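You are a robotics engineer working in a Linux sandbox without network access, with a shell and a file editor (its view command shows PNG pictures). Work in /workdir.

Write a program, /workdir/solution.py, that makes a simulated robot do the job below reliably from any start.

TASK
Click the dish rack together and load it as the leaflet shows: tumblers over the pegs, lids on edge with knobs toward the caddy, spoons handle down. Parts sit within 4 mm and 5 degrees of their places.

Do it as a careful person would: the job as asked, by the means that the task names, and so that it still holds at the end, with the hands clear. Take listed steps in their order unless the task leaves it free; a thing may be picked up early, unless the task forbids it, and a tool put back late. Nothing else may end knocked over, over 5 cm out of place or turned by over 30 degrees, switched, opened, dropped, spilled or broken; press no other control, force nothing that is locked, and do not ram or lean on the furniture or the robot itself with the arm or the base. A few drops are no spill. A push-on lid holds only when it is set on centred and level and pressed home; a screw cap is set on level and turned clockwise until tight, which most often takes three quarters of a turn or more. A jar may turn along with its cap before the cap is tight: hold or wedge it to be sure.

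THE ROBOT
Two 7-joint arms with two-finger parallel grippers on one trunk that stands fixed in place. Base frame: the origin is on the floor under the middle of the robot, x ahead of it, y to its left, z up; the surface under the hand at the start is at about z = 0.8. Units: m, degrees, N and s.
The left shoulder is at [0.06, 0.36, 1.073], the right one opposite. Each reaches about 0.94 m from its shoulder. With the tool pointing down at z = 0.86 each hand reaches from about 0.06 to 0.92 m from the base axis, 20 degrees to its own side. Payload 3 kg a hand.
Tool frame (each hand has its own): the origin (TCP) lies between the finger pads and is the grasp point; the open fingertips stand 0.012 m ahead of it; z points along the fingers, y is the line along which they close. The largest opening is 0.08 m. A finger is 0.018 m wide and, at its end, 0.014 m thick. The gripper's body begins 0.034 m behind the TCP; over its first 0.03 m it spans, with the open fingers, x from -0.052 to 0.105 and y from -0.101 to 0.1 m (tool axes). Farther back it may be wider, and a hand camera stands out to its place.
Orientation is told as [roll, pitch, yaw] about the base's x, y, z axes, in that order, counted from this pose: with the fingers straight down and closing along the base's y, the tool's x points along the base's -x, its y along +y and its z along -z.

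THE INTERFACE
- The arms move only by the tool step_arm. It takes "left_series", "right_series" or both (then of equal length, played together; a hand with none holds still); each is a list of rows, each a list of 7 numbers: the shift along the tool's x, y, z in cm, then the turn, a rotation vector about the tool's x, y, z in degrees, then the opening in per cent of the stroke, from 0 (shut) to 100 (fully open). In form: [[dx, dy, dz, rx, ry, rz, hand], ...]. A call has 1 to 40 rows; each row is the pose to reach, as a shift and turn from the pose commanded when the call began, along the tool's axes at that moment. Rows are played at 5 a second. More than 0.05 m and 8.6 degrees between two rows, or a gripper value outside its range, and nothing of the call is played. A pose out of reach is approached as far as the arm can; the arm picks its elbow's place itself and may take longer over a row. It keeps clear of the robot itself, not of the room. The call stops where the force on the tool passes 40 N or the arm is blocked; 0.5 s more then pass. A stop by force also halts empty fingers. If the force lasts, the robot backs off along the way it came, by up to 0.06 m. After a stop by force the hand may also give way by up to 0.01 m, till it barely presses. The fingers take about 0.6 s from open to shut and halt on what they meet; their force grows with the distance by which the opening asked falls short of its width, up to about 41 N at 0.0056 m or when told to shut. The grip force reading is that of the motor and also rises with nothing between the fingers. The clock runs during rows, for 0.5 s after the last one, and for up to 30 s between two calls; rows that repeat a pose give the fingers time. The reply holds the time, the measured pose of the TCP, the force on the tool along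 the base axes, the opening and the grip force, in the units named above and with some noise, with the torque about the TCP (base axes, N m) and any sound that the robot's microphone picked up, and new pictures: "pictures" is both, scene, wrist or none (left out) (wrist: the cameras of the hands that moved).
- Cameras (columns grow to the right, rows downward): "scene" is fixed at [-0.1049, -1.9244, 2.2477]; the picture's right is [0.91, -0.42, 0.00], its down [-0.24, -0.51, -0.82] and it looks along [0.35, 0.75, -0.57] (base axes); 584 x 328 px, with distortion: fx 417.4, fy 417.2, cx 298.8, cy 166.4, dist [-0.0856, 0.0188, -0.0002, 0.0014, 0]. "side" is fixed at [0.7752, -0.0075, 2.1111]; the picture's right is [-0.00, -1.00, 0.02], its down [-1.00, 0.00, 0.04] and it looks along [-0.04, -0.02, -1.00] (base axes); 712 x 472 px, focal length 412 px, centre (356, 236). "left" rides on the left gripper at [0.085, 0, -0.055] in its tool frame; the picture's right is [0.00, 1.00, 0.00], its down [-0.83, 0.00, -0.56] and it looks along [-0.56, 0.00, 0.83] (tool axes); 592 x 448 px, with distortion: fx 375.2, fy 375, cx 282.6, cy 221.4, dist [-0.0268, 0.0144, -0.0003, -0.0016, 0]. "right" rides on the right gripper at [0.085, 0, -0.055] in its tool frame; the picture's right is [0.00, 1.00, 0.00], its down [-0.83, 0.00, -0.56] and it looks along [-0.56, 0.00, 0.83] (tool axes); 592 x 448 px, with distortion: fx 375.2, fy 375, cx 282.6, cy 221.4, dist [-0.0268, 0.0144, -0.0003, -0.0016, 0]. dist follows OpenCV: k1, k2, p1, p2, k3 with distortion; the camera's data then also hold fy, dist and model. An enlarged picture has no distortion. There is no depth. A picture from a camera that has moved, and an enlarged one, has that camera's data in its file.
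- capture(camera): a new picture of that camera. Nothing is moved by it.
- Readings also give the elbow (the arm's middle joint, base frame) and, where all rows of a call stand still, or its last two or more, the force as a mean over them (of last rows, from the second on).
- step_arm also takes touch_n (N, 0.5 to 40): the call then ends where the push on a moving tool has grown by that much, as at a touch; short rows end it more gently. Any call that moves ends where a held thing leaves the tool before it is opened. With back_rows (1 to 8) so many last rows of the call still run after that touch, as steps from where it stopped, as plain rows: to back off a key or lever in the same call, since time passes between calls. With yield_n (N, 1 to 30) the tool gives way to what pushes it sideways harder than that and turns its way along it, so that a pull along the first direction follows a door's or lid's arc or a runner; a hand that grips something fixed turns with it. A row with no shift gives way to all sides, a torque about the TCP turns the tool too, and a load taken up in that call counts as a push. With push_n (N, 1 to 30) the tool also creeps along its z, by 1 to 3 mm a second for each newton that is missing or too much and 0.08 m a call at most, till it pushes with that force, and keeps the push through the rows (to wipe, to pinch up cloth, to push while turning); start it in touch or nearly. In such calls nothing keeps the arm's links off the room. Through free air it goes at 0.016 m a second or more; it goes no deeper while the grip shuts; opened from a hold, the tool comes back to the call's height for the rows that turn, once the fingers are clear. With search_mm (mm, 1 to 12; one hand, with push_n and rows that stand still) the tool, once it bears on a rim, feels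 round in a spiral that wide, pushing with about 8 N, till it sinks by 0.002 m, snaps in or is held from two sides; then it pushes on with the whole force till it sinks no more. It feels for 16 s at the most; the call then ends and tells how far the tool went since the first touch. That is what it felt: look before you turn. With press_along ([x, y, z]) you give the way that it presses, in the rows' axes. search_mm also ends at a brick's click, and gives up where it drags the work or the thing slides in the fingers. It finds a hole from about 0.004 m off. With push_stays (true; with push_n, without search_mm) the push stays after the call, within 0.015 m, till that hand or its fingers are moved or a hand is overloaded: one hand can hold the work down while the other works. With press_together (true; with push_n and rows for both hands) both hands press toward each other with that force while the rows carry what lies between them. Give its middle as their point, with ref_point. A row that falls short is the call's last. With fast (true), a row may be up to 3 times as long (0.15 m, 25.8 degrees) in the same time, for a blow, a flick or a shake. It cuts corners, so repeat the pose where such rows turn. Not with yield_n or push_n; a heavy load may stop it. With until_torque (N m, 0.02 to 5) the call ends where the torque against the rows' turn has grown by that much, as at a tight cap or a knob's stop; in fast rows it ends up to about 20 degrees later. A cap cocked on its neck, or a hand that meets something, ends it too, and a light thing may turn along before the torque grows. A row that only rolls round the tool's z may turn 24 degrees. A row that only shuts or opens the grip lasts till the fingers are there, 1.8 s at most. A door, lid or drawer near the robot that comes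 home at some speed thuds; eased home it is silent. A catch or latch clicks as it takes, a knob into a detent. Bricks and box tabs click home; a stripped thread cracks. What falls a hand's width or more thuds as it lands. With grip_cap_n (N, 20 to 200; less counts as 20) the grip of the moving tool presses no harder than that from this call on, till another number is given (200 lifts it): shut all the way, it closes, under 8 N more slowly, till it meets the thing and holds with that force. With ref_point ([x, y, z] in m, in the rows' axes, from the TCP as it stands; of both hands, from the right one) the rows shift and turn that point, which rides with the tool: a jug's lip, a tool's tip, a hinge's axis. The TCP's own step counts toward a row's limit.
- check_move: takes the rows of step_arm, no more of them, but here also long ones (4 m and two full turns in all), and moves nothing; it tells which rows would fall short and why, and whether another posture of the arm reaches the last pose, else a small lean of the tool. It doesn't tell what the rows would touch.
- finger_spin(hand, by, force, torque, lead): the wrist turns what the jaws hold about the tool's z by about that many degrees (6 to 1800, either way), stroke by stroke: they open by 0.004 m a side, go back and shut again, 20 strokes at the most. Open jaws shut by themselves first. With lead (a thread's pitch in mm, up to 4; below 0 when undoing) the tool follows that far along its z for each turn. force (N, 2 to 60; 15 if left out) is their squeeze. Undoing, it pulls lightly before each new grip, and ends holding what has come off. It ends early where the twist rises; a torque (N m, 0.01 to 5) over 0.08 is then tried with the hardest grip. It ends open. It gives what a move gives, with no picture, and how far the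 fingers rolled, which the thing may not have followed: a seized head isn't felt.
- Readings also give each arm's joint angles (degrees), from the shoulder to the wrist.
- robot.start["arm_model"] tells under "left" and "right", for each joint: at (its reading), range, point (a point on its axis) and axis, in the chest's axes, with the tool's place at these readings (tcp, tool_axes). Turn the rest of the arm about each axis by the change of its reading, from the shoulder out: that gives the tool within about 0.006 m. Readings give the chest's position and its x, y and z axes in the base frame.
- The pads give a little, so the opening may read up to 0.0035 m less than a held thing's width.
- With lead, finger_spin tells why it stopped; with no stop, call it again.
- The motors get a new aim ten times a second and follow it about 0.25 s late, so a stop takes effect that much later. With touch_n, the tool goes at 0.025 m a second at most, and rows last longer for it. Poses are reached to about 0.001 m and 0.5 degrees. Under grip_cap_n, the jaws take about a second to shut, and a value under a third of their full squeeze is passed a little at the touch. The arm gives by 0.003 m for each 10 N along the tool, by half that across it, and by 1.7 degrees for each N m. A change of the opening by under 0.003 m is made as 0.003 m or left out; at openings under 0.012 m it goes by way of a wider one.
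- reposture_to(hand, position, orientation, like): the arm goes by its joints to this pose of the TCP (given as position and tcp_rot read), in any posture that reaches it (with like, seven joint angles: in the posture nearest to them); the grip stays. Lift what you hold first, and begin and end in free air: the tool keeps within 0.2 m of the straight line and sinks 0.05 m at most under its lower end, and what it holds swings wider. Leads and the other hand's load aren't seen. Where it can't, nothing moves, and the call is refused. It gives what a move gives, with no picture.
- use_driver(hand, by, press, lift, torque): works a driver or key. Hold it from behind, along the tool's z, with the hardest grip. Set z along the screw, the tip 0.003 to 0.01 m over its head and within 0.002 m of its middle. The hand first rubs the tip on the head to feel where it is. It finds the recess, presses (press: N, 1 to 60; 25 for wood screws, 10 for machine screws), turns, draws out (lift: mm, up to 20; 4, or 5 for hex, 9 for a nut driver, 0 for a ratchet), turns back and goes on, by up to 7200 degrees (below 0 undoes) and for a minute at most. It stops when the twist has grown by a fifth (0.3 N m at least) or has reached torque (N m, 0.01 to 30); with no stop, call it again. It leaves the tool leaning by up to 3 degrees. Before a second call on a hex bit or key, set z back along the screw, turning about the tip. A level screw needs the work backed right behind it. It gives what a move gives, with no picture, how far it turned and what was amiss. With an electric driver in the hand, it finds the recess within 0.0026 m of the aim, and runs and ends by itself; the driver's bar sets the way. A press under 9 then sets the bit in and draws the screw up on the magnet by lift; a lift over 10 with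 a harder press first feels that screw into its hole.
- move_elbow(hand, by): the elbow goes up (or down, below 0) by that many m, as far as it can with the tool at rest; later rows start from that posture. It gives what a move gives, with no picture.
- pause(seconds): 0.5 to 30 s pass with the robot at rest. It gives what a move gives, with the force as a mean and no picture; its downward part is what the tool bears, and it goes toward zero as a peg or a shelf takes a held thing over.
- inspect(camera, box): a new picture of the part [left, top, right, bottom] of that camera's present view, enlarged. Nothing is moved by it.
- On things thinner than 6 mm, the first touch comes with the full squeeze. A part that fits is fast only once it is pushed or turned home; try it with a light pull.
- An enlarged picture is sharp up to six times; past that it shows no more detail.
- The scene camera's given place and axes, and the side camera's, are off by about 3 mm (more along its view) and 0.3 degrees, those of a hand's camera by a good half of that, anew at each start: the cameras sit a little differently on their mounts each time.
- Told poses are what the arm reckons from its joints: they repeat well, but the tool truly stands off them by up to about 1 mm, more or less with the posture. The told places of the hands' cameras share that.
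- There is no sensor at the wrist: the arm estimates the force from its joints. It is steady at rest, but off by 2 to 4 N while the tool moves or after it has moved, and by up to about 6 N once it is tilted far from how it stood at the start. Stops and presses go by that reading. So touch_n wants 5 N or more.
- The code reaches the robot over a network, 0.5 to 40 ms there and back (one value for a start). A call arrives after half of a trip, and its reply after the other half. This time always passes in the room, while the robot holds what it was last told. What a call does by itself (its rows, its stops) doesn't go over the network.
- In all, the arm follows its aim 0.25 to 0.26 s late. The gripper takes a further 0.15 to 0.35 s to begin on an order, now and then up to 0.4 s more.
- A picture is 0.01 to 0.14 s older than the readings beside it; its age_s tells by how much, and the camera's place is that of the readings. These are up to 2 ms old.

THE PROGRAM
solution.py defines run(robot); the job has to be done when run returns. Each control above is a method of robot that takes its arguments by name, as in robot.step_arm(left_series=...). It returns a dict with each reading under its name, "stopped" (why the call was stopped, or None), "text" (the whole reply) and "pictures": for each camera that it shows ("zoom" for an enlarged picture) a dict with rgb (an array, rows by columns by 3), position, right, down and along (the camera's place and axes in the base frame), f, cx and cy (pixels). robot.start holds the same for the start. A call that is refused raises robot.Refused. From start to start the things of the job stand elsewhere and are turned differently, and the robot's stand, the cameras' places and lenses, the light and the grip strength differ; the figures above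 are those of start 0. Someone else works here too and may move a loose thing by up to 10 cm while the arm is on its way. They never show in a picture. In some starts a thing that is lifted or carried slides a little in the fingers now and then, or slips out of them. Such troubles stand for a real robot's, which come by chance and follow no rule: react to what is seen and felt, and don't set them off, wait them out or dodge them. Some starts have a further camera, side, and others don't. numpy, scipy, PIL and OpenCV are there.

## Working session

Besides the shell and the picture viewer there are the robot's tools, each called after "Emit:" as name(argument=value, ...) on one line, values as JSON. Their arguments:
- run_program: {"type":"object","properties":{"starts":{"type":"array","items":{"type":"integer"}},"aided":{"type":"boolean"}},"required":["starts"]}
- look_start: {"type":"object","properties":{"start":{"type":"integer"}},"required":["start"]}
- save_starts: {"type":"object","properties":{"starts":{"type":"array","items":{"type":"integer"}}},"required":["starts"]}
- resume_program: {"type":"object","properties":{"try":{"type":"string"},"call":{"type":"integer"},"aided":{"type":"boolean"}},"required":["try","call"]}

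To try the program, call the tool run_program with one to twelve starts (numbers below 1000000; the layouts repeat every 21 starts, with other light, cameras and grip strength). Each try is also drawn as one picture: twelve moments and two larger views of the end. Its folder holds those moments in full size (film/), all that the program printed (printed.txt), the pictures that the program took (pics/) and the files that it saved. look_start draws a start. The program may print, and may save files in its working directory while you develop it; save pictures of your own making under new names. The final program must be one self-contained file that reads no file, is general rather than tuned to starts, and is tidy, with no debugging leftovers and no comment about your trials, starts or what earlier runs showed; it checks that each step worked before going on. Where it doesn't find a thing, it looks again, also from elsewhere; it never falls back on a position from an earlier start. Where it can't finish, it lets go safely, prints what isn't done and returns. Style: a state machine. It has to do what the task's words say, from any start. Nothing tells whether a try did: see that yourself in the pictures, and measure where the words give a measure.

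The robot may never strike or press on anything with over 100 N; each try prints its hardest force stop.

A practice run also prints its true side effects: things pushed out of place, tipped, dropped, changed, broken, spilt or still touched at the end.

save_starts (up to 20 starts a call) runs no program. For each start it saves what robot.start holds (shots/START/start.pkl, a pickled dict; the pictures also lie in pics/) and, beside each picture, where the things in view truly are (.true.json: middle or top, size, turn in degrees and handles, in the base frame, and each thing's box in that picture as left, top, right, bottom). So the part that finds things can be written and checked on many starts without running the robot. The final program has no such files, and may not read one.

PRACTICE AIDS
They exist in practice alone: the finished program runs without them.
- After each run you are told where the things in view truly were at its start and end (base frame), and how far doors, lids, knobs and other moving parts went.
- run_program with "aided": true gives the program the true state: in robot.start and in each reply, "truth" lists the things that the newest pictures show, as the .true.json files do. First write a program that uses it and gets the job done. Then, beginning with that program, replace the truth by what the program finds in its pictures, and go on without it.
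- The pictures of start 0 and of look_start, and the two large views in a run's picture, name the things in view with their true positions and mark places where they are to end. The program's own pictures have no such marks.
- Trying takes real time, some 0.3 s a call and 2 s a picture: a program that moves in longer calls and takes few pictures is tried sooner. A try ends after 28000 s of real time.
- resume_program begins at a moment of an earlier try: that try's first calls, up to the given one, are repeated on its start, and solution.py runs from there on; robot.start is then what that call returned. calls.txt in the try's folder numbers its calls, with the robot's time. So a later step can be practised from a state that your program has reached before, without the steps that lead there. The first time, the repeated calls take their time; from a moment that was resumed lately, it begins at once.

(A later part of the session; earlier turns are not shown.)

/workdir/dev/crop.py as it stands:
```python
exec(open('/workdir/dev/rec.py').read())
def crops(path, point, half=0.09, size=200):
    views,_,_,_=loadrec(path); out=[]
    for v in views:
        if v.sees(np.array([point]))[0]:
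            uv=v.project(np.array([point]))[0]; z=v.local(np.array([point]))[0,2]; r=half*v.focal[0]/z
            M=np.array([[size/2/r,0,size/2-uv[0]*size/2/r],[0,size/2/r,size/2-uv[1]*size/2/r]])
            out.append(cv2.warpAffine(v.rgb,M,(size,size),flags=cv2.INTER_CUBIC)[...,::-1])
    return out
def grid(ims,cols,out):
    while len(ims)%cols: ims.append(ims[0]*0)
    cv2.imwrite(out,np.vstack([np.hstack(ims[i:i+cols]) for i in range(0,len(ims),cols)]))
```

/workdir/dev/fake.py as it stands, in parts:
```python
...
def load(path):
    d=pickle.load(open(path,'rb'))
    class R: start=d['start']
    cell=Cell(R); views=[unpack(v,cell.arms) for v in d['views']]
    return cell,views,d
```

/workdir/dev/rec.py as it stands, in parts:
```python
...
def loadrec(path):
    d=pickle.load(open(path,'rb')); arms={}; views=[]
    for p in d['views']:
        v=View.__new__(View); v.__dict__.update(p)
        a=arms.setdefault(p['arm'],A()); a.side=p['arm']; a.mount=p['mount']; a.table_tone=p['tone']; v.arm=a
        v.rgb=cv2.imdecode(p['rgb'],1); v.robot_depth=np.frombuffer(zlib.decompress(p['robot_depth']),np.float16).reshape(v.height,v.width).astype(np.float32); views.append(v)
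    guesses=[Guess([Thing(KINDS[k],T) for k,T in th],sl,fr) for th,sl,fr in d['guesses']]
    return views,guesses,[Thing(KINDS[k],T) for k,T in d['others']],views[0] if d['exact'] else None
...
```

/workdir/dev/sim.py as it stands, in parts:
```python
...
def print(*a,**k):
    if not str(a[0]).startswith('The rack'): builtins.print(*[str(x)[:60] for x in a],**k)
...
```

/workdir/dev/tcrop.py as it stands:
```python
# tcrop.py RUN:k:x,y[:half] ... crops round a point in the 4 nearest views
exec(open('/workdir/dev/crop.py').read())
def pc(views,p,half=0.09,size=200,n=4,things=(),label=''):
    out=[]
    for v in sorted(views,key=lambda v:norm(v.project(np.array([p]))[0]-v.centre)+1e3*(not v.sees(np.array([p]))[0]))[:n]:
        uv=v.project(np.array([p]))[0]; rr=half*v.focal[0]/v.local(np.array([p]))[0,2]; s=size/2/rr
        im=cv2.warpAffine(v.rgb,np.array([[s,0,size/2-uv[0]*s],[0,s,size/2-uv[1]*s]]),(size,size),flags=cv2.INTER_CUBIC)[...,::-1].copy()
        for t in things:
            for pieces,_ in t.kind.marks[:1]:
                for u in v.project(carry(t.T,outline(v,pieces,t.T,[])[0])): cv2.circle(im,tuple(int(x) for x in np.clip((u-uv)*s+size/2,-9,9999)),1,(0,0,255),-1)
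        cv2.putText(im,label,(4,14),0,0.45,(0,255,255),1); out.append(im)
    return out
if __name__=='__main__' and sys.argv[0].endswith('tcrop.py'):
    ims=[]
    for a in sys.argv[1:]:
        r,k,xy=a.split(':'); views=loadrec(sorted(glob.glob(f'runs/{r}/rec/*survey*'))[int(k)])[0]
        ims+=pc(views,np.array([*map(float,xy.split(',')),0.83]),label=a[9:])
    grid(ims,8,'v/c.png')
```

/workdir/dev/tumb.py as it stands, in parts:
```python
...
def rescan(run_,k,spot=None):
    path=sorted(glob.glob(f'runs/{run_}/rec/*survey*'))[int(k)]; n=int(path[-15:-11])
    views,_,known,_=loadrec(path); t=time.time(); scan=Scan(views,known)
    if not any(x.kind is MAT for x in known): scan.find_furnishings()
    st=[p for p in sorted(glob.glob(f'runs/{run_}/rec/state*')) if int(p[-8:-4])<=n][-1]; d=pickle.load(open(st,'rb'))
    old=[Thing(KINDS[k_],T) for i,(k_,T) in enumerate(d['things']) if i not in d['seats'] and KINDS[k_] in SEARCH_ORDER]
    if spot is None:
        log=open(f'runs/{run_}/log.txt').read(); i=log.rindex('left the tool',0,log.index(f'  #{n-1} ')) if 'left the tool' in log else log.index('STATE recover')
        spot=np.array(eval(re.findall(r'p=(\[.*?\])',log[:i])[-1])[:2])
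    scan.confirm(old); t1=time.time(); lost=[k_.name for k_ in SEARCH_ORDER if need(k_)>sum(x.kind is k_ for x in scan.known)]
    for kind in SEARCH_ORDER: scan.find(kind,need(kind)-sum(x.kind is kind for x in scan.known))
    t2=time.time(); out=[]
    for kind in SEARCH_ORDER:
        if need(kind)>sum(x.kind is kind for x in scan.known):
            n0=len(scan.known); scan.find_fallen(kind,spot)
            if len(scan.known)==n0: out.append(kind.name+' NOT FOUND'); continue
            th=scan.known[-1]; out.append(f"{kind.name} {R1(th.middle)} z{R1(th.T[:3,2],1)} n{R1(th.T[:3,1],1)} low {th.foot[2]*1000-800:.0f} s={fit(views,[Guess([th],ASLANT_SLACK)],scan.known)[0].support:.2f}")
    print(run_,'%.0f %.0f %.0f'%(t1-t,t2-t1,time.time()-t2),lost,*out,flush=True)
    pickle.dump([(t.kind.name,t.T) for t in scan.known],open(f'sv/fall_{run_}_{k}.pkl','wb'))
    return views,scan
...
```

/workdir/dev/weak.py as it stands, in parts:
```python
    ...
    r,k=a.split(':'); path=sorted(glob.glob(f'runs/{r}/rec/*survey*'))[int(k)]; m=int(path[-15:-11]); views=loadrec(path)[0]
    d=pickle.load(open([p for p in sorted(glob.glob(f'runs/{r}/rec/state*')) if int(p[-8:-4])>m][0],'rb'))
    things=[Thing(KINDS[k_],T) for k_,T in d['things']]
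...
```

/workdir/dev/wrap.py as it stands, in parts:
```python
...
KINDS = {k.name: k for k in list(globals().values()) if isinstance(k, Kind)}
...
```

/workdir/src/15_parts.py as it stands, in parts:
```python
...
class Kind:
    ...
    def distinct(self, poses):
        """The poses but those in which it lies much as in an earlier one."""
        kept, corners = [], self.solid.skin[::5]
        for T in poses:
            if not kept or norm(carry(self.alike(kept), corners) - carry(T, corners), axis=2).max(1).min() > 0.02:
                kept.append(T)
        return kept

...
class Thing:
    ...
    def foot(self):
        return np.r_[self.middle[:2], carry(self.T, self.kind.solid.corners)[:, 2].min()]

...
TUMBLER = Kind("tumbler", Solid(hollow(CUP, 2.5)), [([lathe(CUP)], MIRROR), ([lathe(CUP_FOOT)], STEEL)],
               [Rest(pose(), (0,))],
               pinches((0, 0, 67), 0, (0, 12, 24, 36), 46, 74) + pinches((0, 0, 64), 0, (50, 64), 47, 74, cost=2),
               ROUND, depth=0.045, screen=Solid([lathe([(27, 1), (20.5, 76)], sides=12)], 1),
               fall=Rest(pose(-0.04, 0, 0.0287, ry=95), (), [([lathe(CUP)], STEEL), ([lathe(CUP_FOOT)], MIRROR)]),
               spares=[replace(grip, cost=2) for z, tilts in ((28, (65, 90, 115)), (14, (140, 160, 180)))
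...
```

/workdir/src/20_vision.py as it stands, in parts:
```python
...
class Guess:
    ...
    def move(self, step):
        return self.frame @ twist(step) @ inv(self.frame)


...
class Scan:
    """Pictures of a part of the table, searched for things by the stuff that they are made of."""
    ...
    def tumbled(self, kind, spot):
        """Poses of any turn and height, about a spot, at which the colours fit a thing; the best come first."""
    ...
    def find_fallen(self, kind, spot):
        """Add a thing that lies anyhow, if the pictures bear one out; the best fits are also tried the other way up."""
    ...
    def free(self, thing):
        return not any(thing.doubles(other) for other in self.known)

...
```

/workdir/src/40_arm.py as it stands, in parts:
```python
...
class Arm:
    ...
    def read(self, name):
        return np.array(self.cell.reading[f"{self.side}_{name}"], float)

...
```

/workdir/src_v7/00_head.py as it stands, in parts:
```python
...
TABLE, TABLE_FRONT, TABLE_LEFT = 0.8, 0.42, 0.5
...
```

View /workdir/v/c.png

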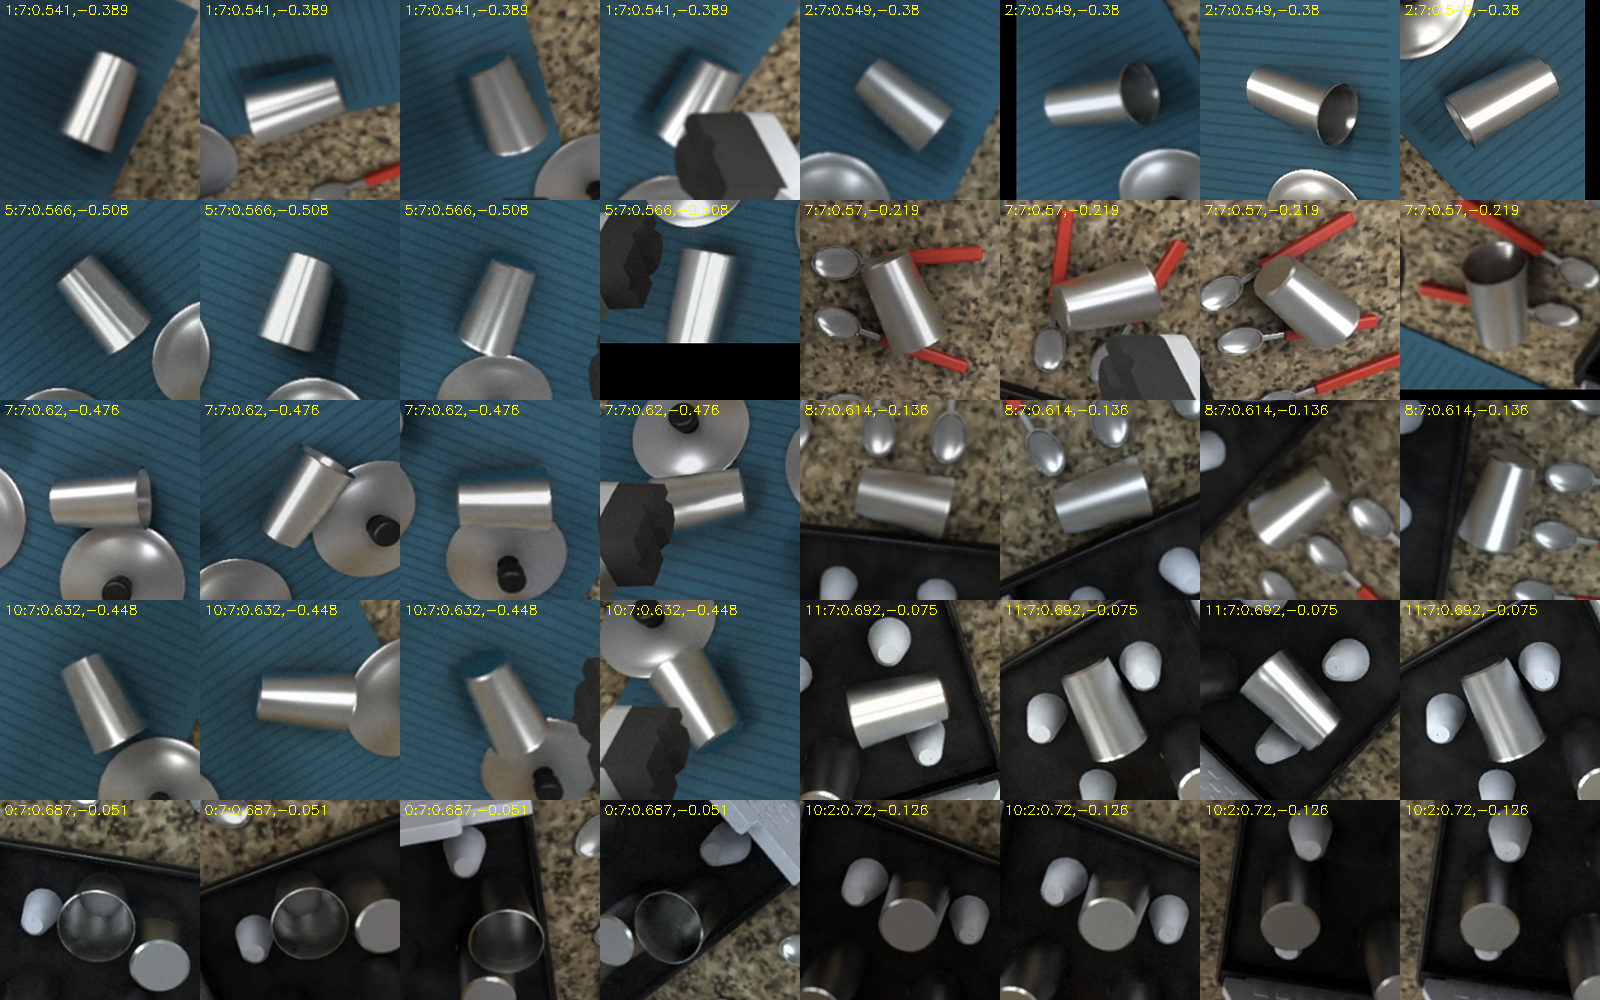

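```bash
cd /workdir && cat > dev/tdiag.py <<'EOF'
exec(open('/workdir/dev/tcrop.py').read().split("if __name__")[0])
import re
CASES='1:1:0.541,-0.389,0.829 1:7:0.541,-0.389,0.829 2:1:0.549,-0.38,0.829 2:7:0.549,-0.38,0.829 5:2:0.566,-0.508,0.829 5:7:0.566,-0.508,0.829 7:1:0.57,-0.219,0.831 7:7:0.62,-0.476,0.829 8:7:0.614,-0.136,0.825 10:4:0.632,-0.448,0.829 11:1:0.692,-0.075,0.839 11:7:0.692,-0.075,0.839 0:7:0.687,-0.051,0.854 10:2:0.72,-0.126,0.86'.split()
def prep(r,k):
    path=sorted(glob.glob(f'runs/{r}/rec/*survey*'))[int(k)]; n=int(path[-15:-11]); views=loadrec(path)[0]
    st=[p for p in sorted(glob.glob(f'runs/{r}/rec/state*')) if int(p[-8:-4])>n][0]; d=pickle.load(open(st,'rb'))
    things=[Thing(KINDS[k_],T) for k_,T in d['things']]
    log=open(f'runs/{r}/log.txt').read(); j=log.index(f'  #{n-1} '); i=log.rindex('STATE recover',0,j)
    spot=np.array(eval(re.findall(r'p=(\[.*?\])',log[:i])[-1])[:2])
    return views,things,spot
if __name__=='__main__' and sys.argv[0].endswith('tdiag.py'):
  for c in CASES[int(sys.argv[1])::2]:
    s,k,xyz=c.split(':'); p=np.array(eval(xyz)); views,things,spot=prep('038_start'+s,k)
    things=[t for t in things if not (t.kind is TUMBLER and norm(t.middle-p)<0.03)]
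    scan=Scan(views,things); t0=time.time(); poses=scan.tumbled(TUMBLER,spot); t1=time.time()
    d=[norm(Thing(TUMBLER,T).middle-p) for T in TUMBLER.distinct(poses)[:24]]
    _f=fit; res=[]
    def fit(v,g,*a,**kw):
        m=_f(v,g,*a,**kw); th=Thing(TUMBLER,m[0].move@g[0].things[0].T); res.append((m[0].support,m[0].weakest,norm(th.middle-p),scan.free(th),th.foot[2]-TABLE)); return m
    n=len(scan.known); scan.find_fallen(TUMBLER,spot); fit=_f; res=np.array(res)
    near=res[res[:,2]<0.006]; far=res[res[:,2]>0.02]
    print(c[:5],'spot %.2f'%norm(spot-p[:2]),'cand',np.argmin(d),'%.3f'%min(d),'near',near[near[:,0].argmax()].round(2) if len(near) else None,'far',far[far[:,0].argmax()].round(2) if len(far) else None,len(scan.known)>n,'%.0f %.0f'%(t1-t0,time.time()-t1),flush=True)
EOF
export OMP_NUM_THREADS=1; python dev/tdiag.py 0 > /tmp/a.txt 2>&1 & python dev/tdiag.py 1 > /tmp/b.txt 2>&1; wait; cat /tmp/a.txt /tmp/b.txt
```

```text
1:1:0 spot 0.24 cand 0 0.006 near [0.65 0.59 0.   1.   0.  ] far [0.36 0.35 0.02 1.   0.02] True 7 24
2:1:0 spot 0.16 cand 2 0.004 near [0.49 0.36 0.   1.   0.  ] far [ 0.28  0.23  0.02  1.   -0.01] False 7 30
5:2:0 spot 0.32 cand 1 0.003 near [ 0.5   0.37  0.    1.   -0.  ] far [ 0.36  0.35  0.02  1.   -0.  ] False 6 23
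7:1:0 spot 0.19 cand 13 0.246 near None far [0.6  0.48 0.26 1.   0.  ] False 6 27
8:7:0 spot 0.09 cand 8 0.005 near [ 0.57  0.53  0.    1.   -0.  ] far [ 0.43  0.41  0.02  1.   -0.  ] False 7 31
11:1: spot 0.14 cand 1 0.047 near None far [0.61 0.57 0.05 1.   0.01] False 6 27
0:7:0 spot 0.06 cand 23 0.353 near None far [ 0.31  0.26  0.66  1.   -0.01] False 7 25
1:7:0 spot 0.15 cand 3 0.006 near [0.57 0.53 0.   1.   0.  ] far [0.37 0.32 0.04 1.   0.02] False 6 24
2:7:0 spot 0.20 cand 4 0.005 near [0.52 0.39 0.   1.   0.  ] far [ 0.24  0.16  0.02  1.   -0.01] False 7 28
5:7:0 spot 0.32 cand 0 0.005 near [0.52 0.42 0.   1.   0.  ] far [0.38 0.37 0.05 1.   0.04] False 6 21
7:7:0 spot 0.24 cand 1 0.004 near [0.54 0.45 0.   1.   0.  ] far [0.31 0.25 0.03 1.   0.02] False 6 24
10:4: spot 0.27 cand 5 0.004 near [0.44 0.42 0.   1.   0.  ] far [0.29 0.24 0.03 1.   0.01] False 6 22
11:7: spot 0.02 cand 17 0.008 near [0.64 0.51 0.   1.   0.01] far [ 0.34  0.29  0.03  1.   -0.01] False 7 36
10:2: spot 0.06 cand 22 0.397 near None far [ 0.24  0.14  0.75  1.   -0.01] False 6 25
```

```bash
cd /workdir && cat dev/seg.sh; bash dev/seg.sh 038_start0 333 343 | cut -c1-190; echo; bash dev/seg.sh 038_start8 291 301| cut -c1-190; echo;  bash dev/seg.sh 038_start9 399 409| cut -c1-190; echo; bash dev/seg.sh 038_start7 120 125| cut -c1-190;  bash dev/seg.sh 038_start6 176 181| cut -c1-190; bash dev/seg.sh 038_start6 40 45| cut -c1-190
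```

```text
# seg.sh RUN a b
awk -v a="$2" -v b="$3" 'match($0,/#[0-9]+ /){n=substr($0,RSTART+1,RLENGTH-2)+0} n>=a && n<=b {print}' runs/$1/log.txt | cut -c1-${4:-200} | grep -v '^mat\['
  #333 t=556.9 l repo p=[0.3722, 0.4988, 1.2491] r=[0.3, -10.0, 23.8] F=[2.1, -1.2, -1.5] w=0.0801
  #334 t=559.4 r repo p=[0.4987, -0.1832, 1.1442] r=[28.5, 6.9, 68.7] F=[-0.6, 1.7, -1.0] w=0.0799
  #335 t=561.2 r repo p=[0.5582, -0.0523, 0.9337] r=[37.7, 12.2, 103.3] F=[0.7, 2.8, 0.5] w=0.0799
    fit@336 approach tumbler [-0.1 0.4 0.1] [-0.0 0.1 0.3] s=0.73 n=69
    fit@336 approach tumbler [-0.0 0.5 -0.6] [0.3 2.5 0.6] s=0.79 n=78
  #337 t=563.0 r step p=[0.5217, -0.0712, 0.8835] r=[37.7, 12.2, 103.8] F=[0.4, 3.1, 0.3] w=0.0264
    fit@338 approach tumbler [0.1 -0.5 -0.0] [-0.0 0.0 0.0] s=0.76 n=75
    fit@338 approach tumbler [0.3 -0.3 -0.7] [-0.9 2.0 0.5] s=0.82 n=79
  #339 t=565.0 r step p=[0.5019, -0.0822, 0.8554] r=[38.1, 11.9, 103.8] F=[0.0, 3.1, -0.3] w=0.0264
STATE grasp tumbler 4
  #340 t=566.2 r step p=[0.5037, -0.08, 0.8621] r=[37.7, 11.5, 103.8] F=[0.7, 5.6, 13.0] w=0.0022
  #341 t=566.9 r step p=[0.4816, -0.0843, 0.867] r=[37.7, 11.5, 103.8] F=[2.4, 3.6, -0.7] w=0.0 stopped in row 3 (right hand): the held thing left the tool; the commanded pose is now the mea
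  #342 t=567.7 r step p=[0.4814, -0.0847, 0.8772] r=[37.8, 11.5, 103.8] F=[2.6, 4.2, -1.7] w=0.0
TROUBLE the tumbler has left the hand
STATE recover tumbler 4
  #343 t=568.8 r step p=[0.4814, -0.0847, 0.8772] r=[37.8, 11.5, 103.8] F=[2.6, 4.2, -1.6] w=0.0271

  #291 t=473.6 r repo p=[0.3219, -0.5797, 1.2488] r=[0.1, -10.0, -39.7] F=[0.5, -0.3, 1.4] w=0.0798
  #292 t=476.5 l repo p=[0.6454, 0.0797, 1.2619] r=[16.1, 2.5, -111.4] F=[0.4, 1.0, 1.3] w=0.0798
  #293 t=478.6 l repo p=[0.5726, -0.2024, 0.9256] r=[3.2, 5.6, 174.2] F=[2.2, -0.2, 3.5] w=0.0798
    fit@294 approach tumbler [-1.2 2.0 0.1] [0.0 0.1 1.0] s=0.71 n=63
    fit@294 approach tumbler [-0.9 1.7 0.1] [-1.0 2.1 0.4] s=0.76 n=71
  #295 t=480.0 l step p=[0.5717, -0.1995, 0.8607] r=[3.5, 6.0, 174.7] F=[0.3, -1.8, 3.1] w=0.0736
    fit@296 approach tumbler [0.1 0.2 0.2] [0.0 0.2 0.0] s=0.66 n=60
    fit@296 approach tumbler [-0.1 -0.3 -1.0] [0.3 2.9 -0.9] s=0.73 n=69
  #297 t=482.1 l step p=[0.5711, -0.1992, 0.826] r=[3.2, 5.6, 175.2] F=[0.4, -0.9, 3.4] w=0.0736
STATE grasp tumbler 4
  #298 t=483.9 l step p=[0.5712, -0.1992, 0.8261] r=[3.2, 5.6, 175.6] F=[0.3, -1.4, 2.9] w=0.0518
  #299 t=484.6 l step p=[0.5714, -0.1994, 0.8357] r=[3.2, 5.7, 175.6] F=[-0.4, -0.8, 1.6] w=0.0518
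  #300 t=486.0 l step p=[0.5715, -0.1993, 0.9066] r=[3.2, 5.6, 175.6] F=[1.6, -1.3, 2.2] w=0.0 stopped in row 3 (left hand): the held thing left the tool; the commanded pose is now the measu
TROUBLE the tumbler has left the hand
STATE recover tumbler 4
  #301 t=487.3 l step p=[0.5716, -0.199, 0.9063] r=[3.2, 5.6, 175.7] F=[0.9, 0.3, 1.6] w=0.0745

  #399 t=646.9 r repo p=[0.3219, -0.579, 1.2492] r=[-0.1, -10.0, -39.7] F=[0.2, -0.2, -0.8] w=0.0799
  #400 t=649.5 l repo p=[0.6136, 0.0304, 1.2537] r=[27.4, -25.4, -35.1] F=[0.0, -1.8, 1.4] w=0.0796
  #401 t=651.3 l repo p=[0.4829, -0.2774, 0.9331] r=[39.0, -10.2, -76.7] F=[1.4, -2.6, 1.8] w=0.0796
    fit@402 approach tumbler [-0.2 -0.1 -0.1] [-0.0 -0.0 0.8] s=0.79 n=73
    fit@402 approach tumbler [0.2 -0.4 -0.6] [-0.5 -0.4 1.1] s=0.78 n=72
  #403 t=653.1 l step p=[0.5265, -0.2757, 0.8832] r=[39.0, -10.1, -76.1] F=[-0.3, -2.0, 2.9] w=0.027
    fit@404 approach tumbler [0.5 -0.3 -0.1] [0.0 -0.0 0.4] s=0.73 n=66
    fit@404 approach tumbler [0.6 -0.5 -0.4] [-0.0 -0.3 0.6] s=0.75 n=68
  #405 t=655.1 l step p=[0.5479, -0.2767, 0.8555] r=[38.9, -10.1, -75.1] F=[-0.5, -3.1, 2.4] w=0.027
STATE grasp tumbler 5
  #406 t=656.2 l step p=[0.5479, -0.2767, 0.8557] r=[39.0, -10.2, -75.1] F=[0.1, -2.3, 3.1] w=0.0
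  #407 t=657.7 l step p=[0.5948, -0.2607, 0.8869] r=[38.9, -10.1, -75.1] F=[-1.1, -3.3, 1.7] w=0.0
  #408 t=658.6 l step p=[0.5945, -0.2608, 0.8967] r=[38.9, -10.1, -75.1] F=[-0.4, -2.5, 1.3] w=0.0
TROUBLE the tumbler has left the hand
STATE recover tumbler 5
  #409 t=659.8 l step p=[0.5945, -0.2608, 0.8967] r=[38.9, -10.1, -75.1] F=[-0.3, -2.4, 1.4] w=0.027

  #121 t=177.9 r step p=[0.5649, -0.4125, 0.871] r=[0.3, -23.6, 133.4] F=[-2.1, -1.9, 1.2] w=0.0736
STATE grasp tumbler 1
  #122 t=179.5 r step p=[0.5649, -0.4125, 0.8714] r=[0.3, -23.6, 133.5] F=[-1.9, -2.1, 0.9] w=0.0455
  #123 t=180.2 r step p=[0.5645, -0.4122, 0.8818] r=[0.3, -23.6, 133.5] F=[-1.2, -1.6, -0.7] w=0.0455
  #124 t=181.6 r step p=[0.5646, -0.4128, 0.9517] r=[0.3, -23.5, 133.4] F=[-1.7, -2.2, 0.5] w=0.0355 stopped in row 3 (right hand): the held thing left the tool; the commanded pose is now th
TROUBLE the tumbler has left the hand
STATE recover tumbler 1
  #125 t=182.7 r step p=[0.5646, -0.4128, 0.9517] r=[0.3, -23.5, 133.4] F=[-1.7, -2.2, 0.5] w=0.0736
  #177 t=283.1 r step p=[0.5521, -0.4765, 0.8717] r=[0.0, -23.5, 135.5] F=[-0.4, 2.9, 2.0] w=0.0736
STATE grasp tumbler 1
  #178 t=284.9 r step p=[0.5522, -0.4766, 0.8718] r=[0.0, -23.5, 135.5] F=[-0.3, 3.0, 2.0] w=0.0452
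  #179 t=285.8 r step p=[0.552, -0.4762, 0.8814] r=[0.0, -23.5, 135.5] F=[-0.1, 2.5, -0.5] w=0.0452
  #180 t=286.9 r step p=[0.5518, -0.4762, 0.9518] r=[0.0, -23.2, 135.5] F=[-0.1, 1.1, -0.3] w=0.0354 stopped in row 3 (right hand): the held thing left the tool; the commanded pose is now th
TROUBLE the tumbler has left the hand
STATE recover tumbler 1
  #181 t=288.6 r step p=[0.5518, -0.4761, 0.9517] r=[0.0, -23.3, 135.5] F=[0.1, 1.3, -0.3] w=0.0736
  #40 t=81.3 r step p=[0.9177, -0.2193, 0.8819] r=[0.3, 29.7, -161.4] F=[0.4, 0.3, -4.1] w=0.0047
STATE carry base
  #41 t=84.1 r repo p=[0.765, -0.2051, 0.8826] r=[0.4, 28.9, 148.6] F=[1.4, 1.0, -4.7] w=0.0049
  #42 t=86.0 r repo p=[0.6522, -0.1108, 0.8826] r=[0.5, 29.1, 90.5] F=[1.1, 1.6, -4.3] w=0.0049
STATE set_down base
    fit@43 set_down base [-0.6 -0.8 1.3] [-1.0 -0.1 -0.3] s=0.96 n=94
  #44 t=87.1 r step p=[0.6523, -0.1096, 0.8589] r=[-1.8, 30.9, 89.0] F=[0.3, 0.8, 0.1] w=0.0 stopped in row 2 (right hand): the held thing left the tool; the commanded pose is now the measur
TROUBLE the base has left the hand
STATE recover base
  #45 t=88.2 r step p=[0.6523, -0.1097, 0.8588] r=[-1.8, 30.9, 89.0] F=[0.3, 0.8, 0.2] w=0.0239
```

```bash
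cd /workdir && bash dev/seg.sh 038_start4 200 225 170 | grep -v "fit@" ; bash dev/seg.sh 038_start4 200 225 170 | grep "fit@" | tail -12; echo; bash dev/seg.sh 038_start11 361 375 170 | grep -v fit@;  bash dev/seg.sh 038_start11 441 447 170
```

```text
  #200 t=308.9 r repo p=[0.5878, -0.2159, 1.0475] r=[38.3, -30.9, 6.4] F=[-1.3, -1.1, 1.0] w=0.004
  #201 t=311.0 r repo p=[0.6377, 0.1341, 1.1649] r=[54.7, -3.4, -4.2] F=[-1.1, -1.4, 0.3] w=0.004
STATE hand_over tumbler 2
  #202 t=314.1 l repo p=[0.6118, 0.3183, 1.2906] r=[0.2, -21.0, -80.1] F=[1.5, 0.3, 0.9] w=0.08
  #205 t=316.6 l repo p=[0.6513, 0.274, 1.1197] r=[32.8, -83.5, -127.1] F=[2.0, 0.4, 2.4] w=0.08
  #208 t=318.6 l step p=[0.6708, 0.2115, 1.1125] r=[58.0, -75.7, -164.6] F=[2.4, 1.2, 3.2] w=0.0741
  #211 t=320.6 l step p=[0.6617, 0.1787, 1.1075] r=[59.3, -75.3, -165.8] F=[2.0, 3.0, 2.8] w=0.0741
  #212 t=322.4 l step p=[0.662, 0.1789, 1.1075] r=[59.2, -75.3, -165.7] F=[2.0, 2.6, 3.1] w=0.0471
  #213 t=323.5 r step p=[0.6375, 0.1345, 1.1645] r=[54.7, -3.4, -4.2] F=[-1.5, -1.7, 1.6] w=0.018
  #214 t=324.8 r step p=[0.6285, 0.0532, 1.2219] r=[54.6, -3.3, -4.3] F=[-1.4, -1.6, -1.6] w=0.018
  #215 t=326.3 r step p=[0.6284, 0.0532, 1.2223] r=[54.7, -3.4, -4.2] F=[-1.5, -1.7, -1.8] w=0.0794
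  #216 t=328.9 r repo p=[0.3213, -0.5797, 1.2491] r=[0.1, -10.0, -40.2] F=[-0.3, 1.0, -0.9] w=0.0794
STATE carry tumbler 2
  #217 t=331.6 l repo p=[0.7495, -0.1476, 0.9921] r=[16.1, 9.0, -172.4] F=[1.8, 1.2, 2.5] w=0.0471
  #218 t=333.3 l repo p=[0.8087, -0.1105, 0.9581] r=[0.2, 36.1, 179.9] F=[1.3, 1.8, 1.2] w=0.0471
STATE align tumbler 2
  #219 t=336.1 r repo p=[0.6493, -0.2443, 1.0081] r=[-0.1, -35.8, 40.0] F=[-1.7, -2.6, 0.9] w=0.0794
  #222 t=338.8 l step p=[0.8139, -0.109, 0.9354] r=[-0.7, 36.2, -179.7] F=[1.3, 1.6, -0.6] w=0.0471
TROUBLE the tumbler has slid too far in the fingers
STATE recover tumbler 2
  #225 t=342.1 l step p=[0.8145, -0.1092, 1.0151] r=[-0.8, 36.2, -179.2] F=[2.9, 0.6, 1.0] w=0.0471
    fit@220 align tumbler [-0.6 -1.0 0.4] [-0.3 -0.3 -0.2] s=0.74 n=70 | base [6.2 0.8 0.8] [-0.0 0.0 1.1] s=0.40 n=30
    fit@220 align tumbler [-0.6 -1.0 0.4] [-0.3 4.7 -0.2] s=0.74 n=69 | base [6.1 0.8 0.8] [-0.0 0.0 1.2] s=0.40 n=29
    fit@220 align tumbler [-0.6 -1.0 0.4] [-0.3 -5.2 -0.2] s=0.74 n=69 | base [6.1 0.8 0.8] [-0.0 0.0 1.2] s=0.40 n=30
    fit@220 align tumbler [-2.4 -1.0 -0.6] [0.2 -2.2 0.3] s=0.57 n=50 | base [3.9 -0.7 0.7] [0.0 0.1 2.2] s=0.53 n=37
    fit@220 align tumbler [-0.6 -1.0 0.4] [-0.2 -10.2 -0.1] s=0.71 n=67 | base [5.5 0.1 0.7] [-0.0 0.1 1.6] s=0.43 n=31
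    fit@220 align tumbler [-0.0 0.0 -0.0] [-0.0 0.0 -0.0] s=0.73 n=69 | base [6.2 0.8 0.8] [-0.0 0.0 1.1] s=0.41 n=31
    fit@223 align tumbler [0.4 -0.0 0.0] [0.2 0.1 0.1] s=0.78 n=77 | base [3.8 -1.1 -0.0] [0.1 0.1 1.6] s=0.78 n=68
    fit@223 align tumbler [0.4 -0.0 -0.2] [0.1 3.8 0.1] s=0.78 n=64 | base [3.8 -1.0 0.1] [0.1 0.1 1.6] s=0.78 n=67
    fit@223 align tumbler [0.4 -0.0 0.0] [0.2 -4.9 0.1] s=0.78 n=76 | base [3.8 -1.1 -0.0] [0.1 0.1 1.6] s=0.79 n=68
    fit@223 align tumbler [-1.6 -0.0 -0.3] [0.3 0.3 0.4] s=0.61 n=51 | base [-0.2 -2.2 -0.0] [0.0 0.1 1.4] s=0.66 n=51
    fit@223 align tumbler [0.4 -0.0 0.0] [0.1 -9.8 0.0] s=0.77 n=74 | base [3.8 -1.1 -0.0] [0.1 0.1 1.5] s=0.79 n=68
    fit@223 align tumbler [0.0 -0.0 -0.0] [0.1 -0.0 0.0] s=0.78 n=77 | base [3.8 -1.1 -0.0] [0.1 0.1 1.6] s=0.78 n=68

  #361 t=674.6 l repo p=[0.372, 0.499, 1.2491] r=[-0.2, -10.0, 23.9] F=[-0.8, 0.9, 0.0] w=0.08
  #362 t=677.5 r repo p=[0.6375, -0.2412, 1.1275] r=[11.7, 0.3, 100.4] F=[0.1, -0.1, 0.3] w=0.08
  #363 t=679.8 r repo p=[0.7423, -0.1296, 0.9698] r=[15.5, 3.6, 146.9] F=[1.6, 2.5, 0.2] w=0.08
  #365 t=681.8 r step p=[0.7423, -0.128, 0.9051] r=[15.4, 3.7, 146.4] F=[2.1, 1.3, 0.4] w=0.049
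  #367 t=683.9 r step p=[0.7408, -0.127, 0.8685] r=[17.2, 3.3, 148.1] F=[1.9, 0.3, 2.5] w=0.049
STATE grasp tumbler 2
  #368 t=689.5 r step p=[0.7423, -0.1259, 0.8797] r=[18.6, 4.0, 148.1] F=[0.5, 0.9, 19.8] w=0.0226
  #369 t=691.4 r step p=[0.7007, -0.186, 0.9025] r=[16.6, 3.5, 148.2] F=[2.0, 5.7, 3.1] w=0.0046
  #370 t=692.1 r step p=[0.7006, -0.1879, 0.91] r=[17.2, 3.5, 148.2] F=[-0.1, 3.0, -0.5] w=0.0043
  #371 t=693.2 r step p=[0.6997, -0.1883, 0.981] r=[17.4, 3.4, 148.1] F=[0.9, 1.8, 0.5] w=0.0043
STATE carry tumbler 2
  REFUSED reposture_to it found no way there; nothing moved
  #372 t=696.8 r repo p=[0.7037, -0.1966, 1.0665] r=[54.8, -3.2, -4.4] F=[0.2, 3.2, 1.6] w=0.0043
  #373 t=698.2 r repo p=[0.6379, 0.1336, 1.165] r=[54.6, -3.2, -4.3] F=[2.2, 1.0, 1.3] w=0.0043
STATE hand_over tumbler 2
  #374 t=701.2 l repo p=[0.6116, 0.3182, 1.2904] r=[0.1, -20.6, -80.1] F=[-0.9, 2.0, 1.1] w=0.08
  #441 t=820.6 r repo p=[0.3217, -0.5794, 1.2486] r=[0.1, -10.1, -39.9] F=[0.3, 1.9, 0.6] w=0.08
  #442 t=823.1 l repo p=[0.6656, 0.1849, 1.2483] r=[37.9, 27.1, -98.5] F=[-1.5, 3.0, 1.0] w=0.0797
  #443 t=825.1 l repo p=[0.6693, -0.0737, 0.937] r=[-5.4, 44.0, 174.2] F=[-1.2, 3.4, 0.1] w=0.0797
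    fit@444 approach tumbler [-0.4 0.4 -0.1] [0.0 -0.1 0.7] s=0.68 n=65
    fit@444 approach tumbler [-0.1 0.4 0.0] [-0.0 -1.4 0.6] s=0.69 n=65
  #445 t=826.4 l step p=[0.6688, -0.0733, 0.8724] r=[-5.9, 44.0, 175.0] F=[-2.1, 4.4, 0.0] w=0.0738
    fit@446 approach tumbler [-0.1 0.3 -0.0] [-0.0 -0.0 0.1] s=0.74 n=69
    fit@446 approach tumbler [-0.0 0.3 0.0] [-0.1 -0.5 0.1] s=0.73 n=68
  #447 t=827.7 l step p=[0.6689, -0.0735, 0.871] r=[-6.3, 44.2, 174.8] F=[-3.0, 3.2, 1.3] w=0.0738 stopped in row 1 (left hand): the force on the tool changed by as much 
TROUBLE the hand met something on its way to the tumbler
STATE recover tumbler 2
```

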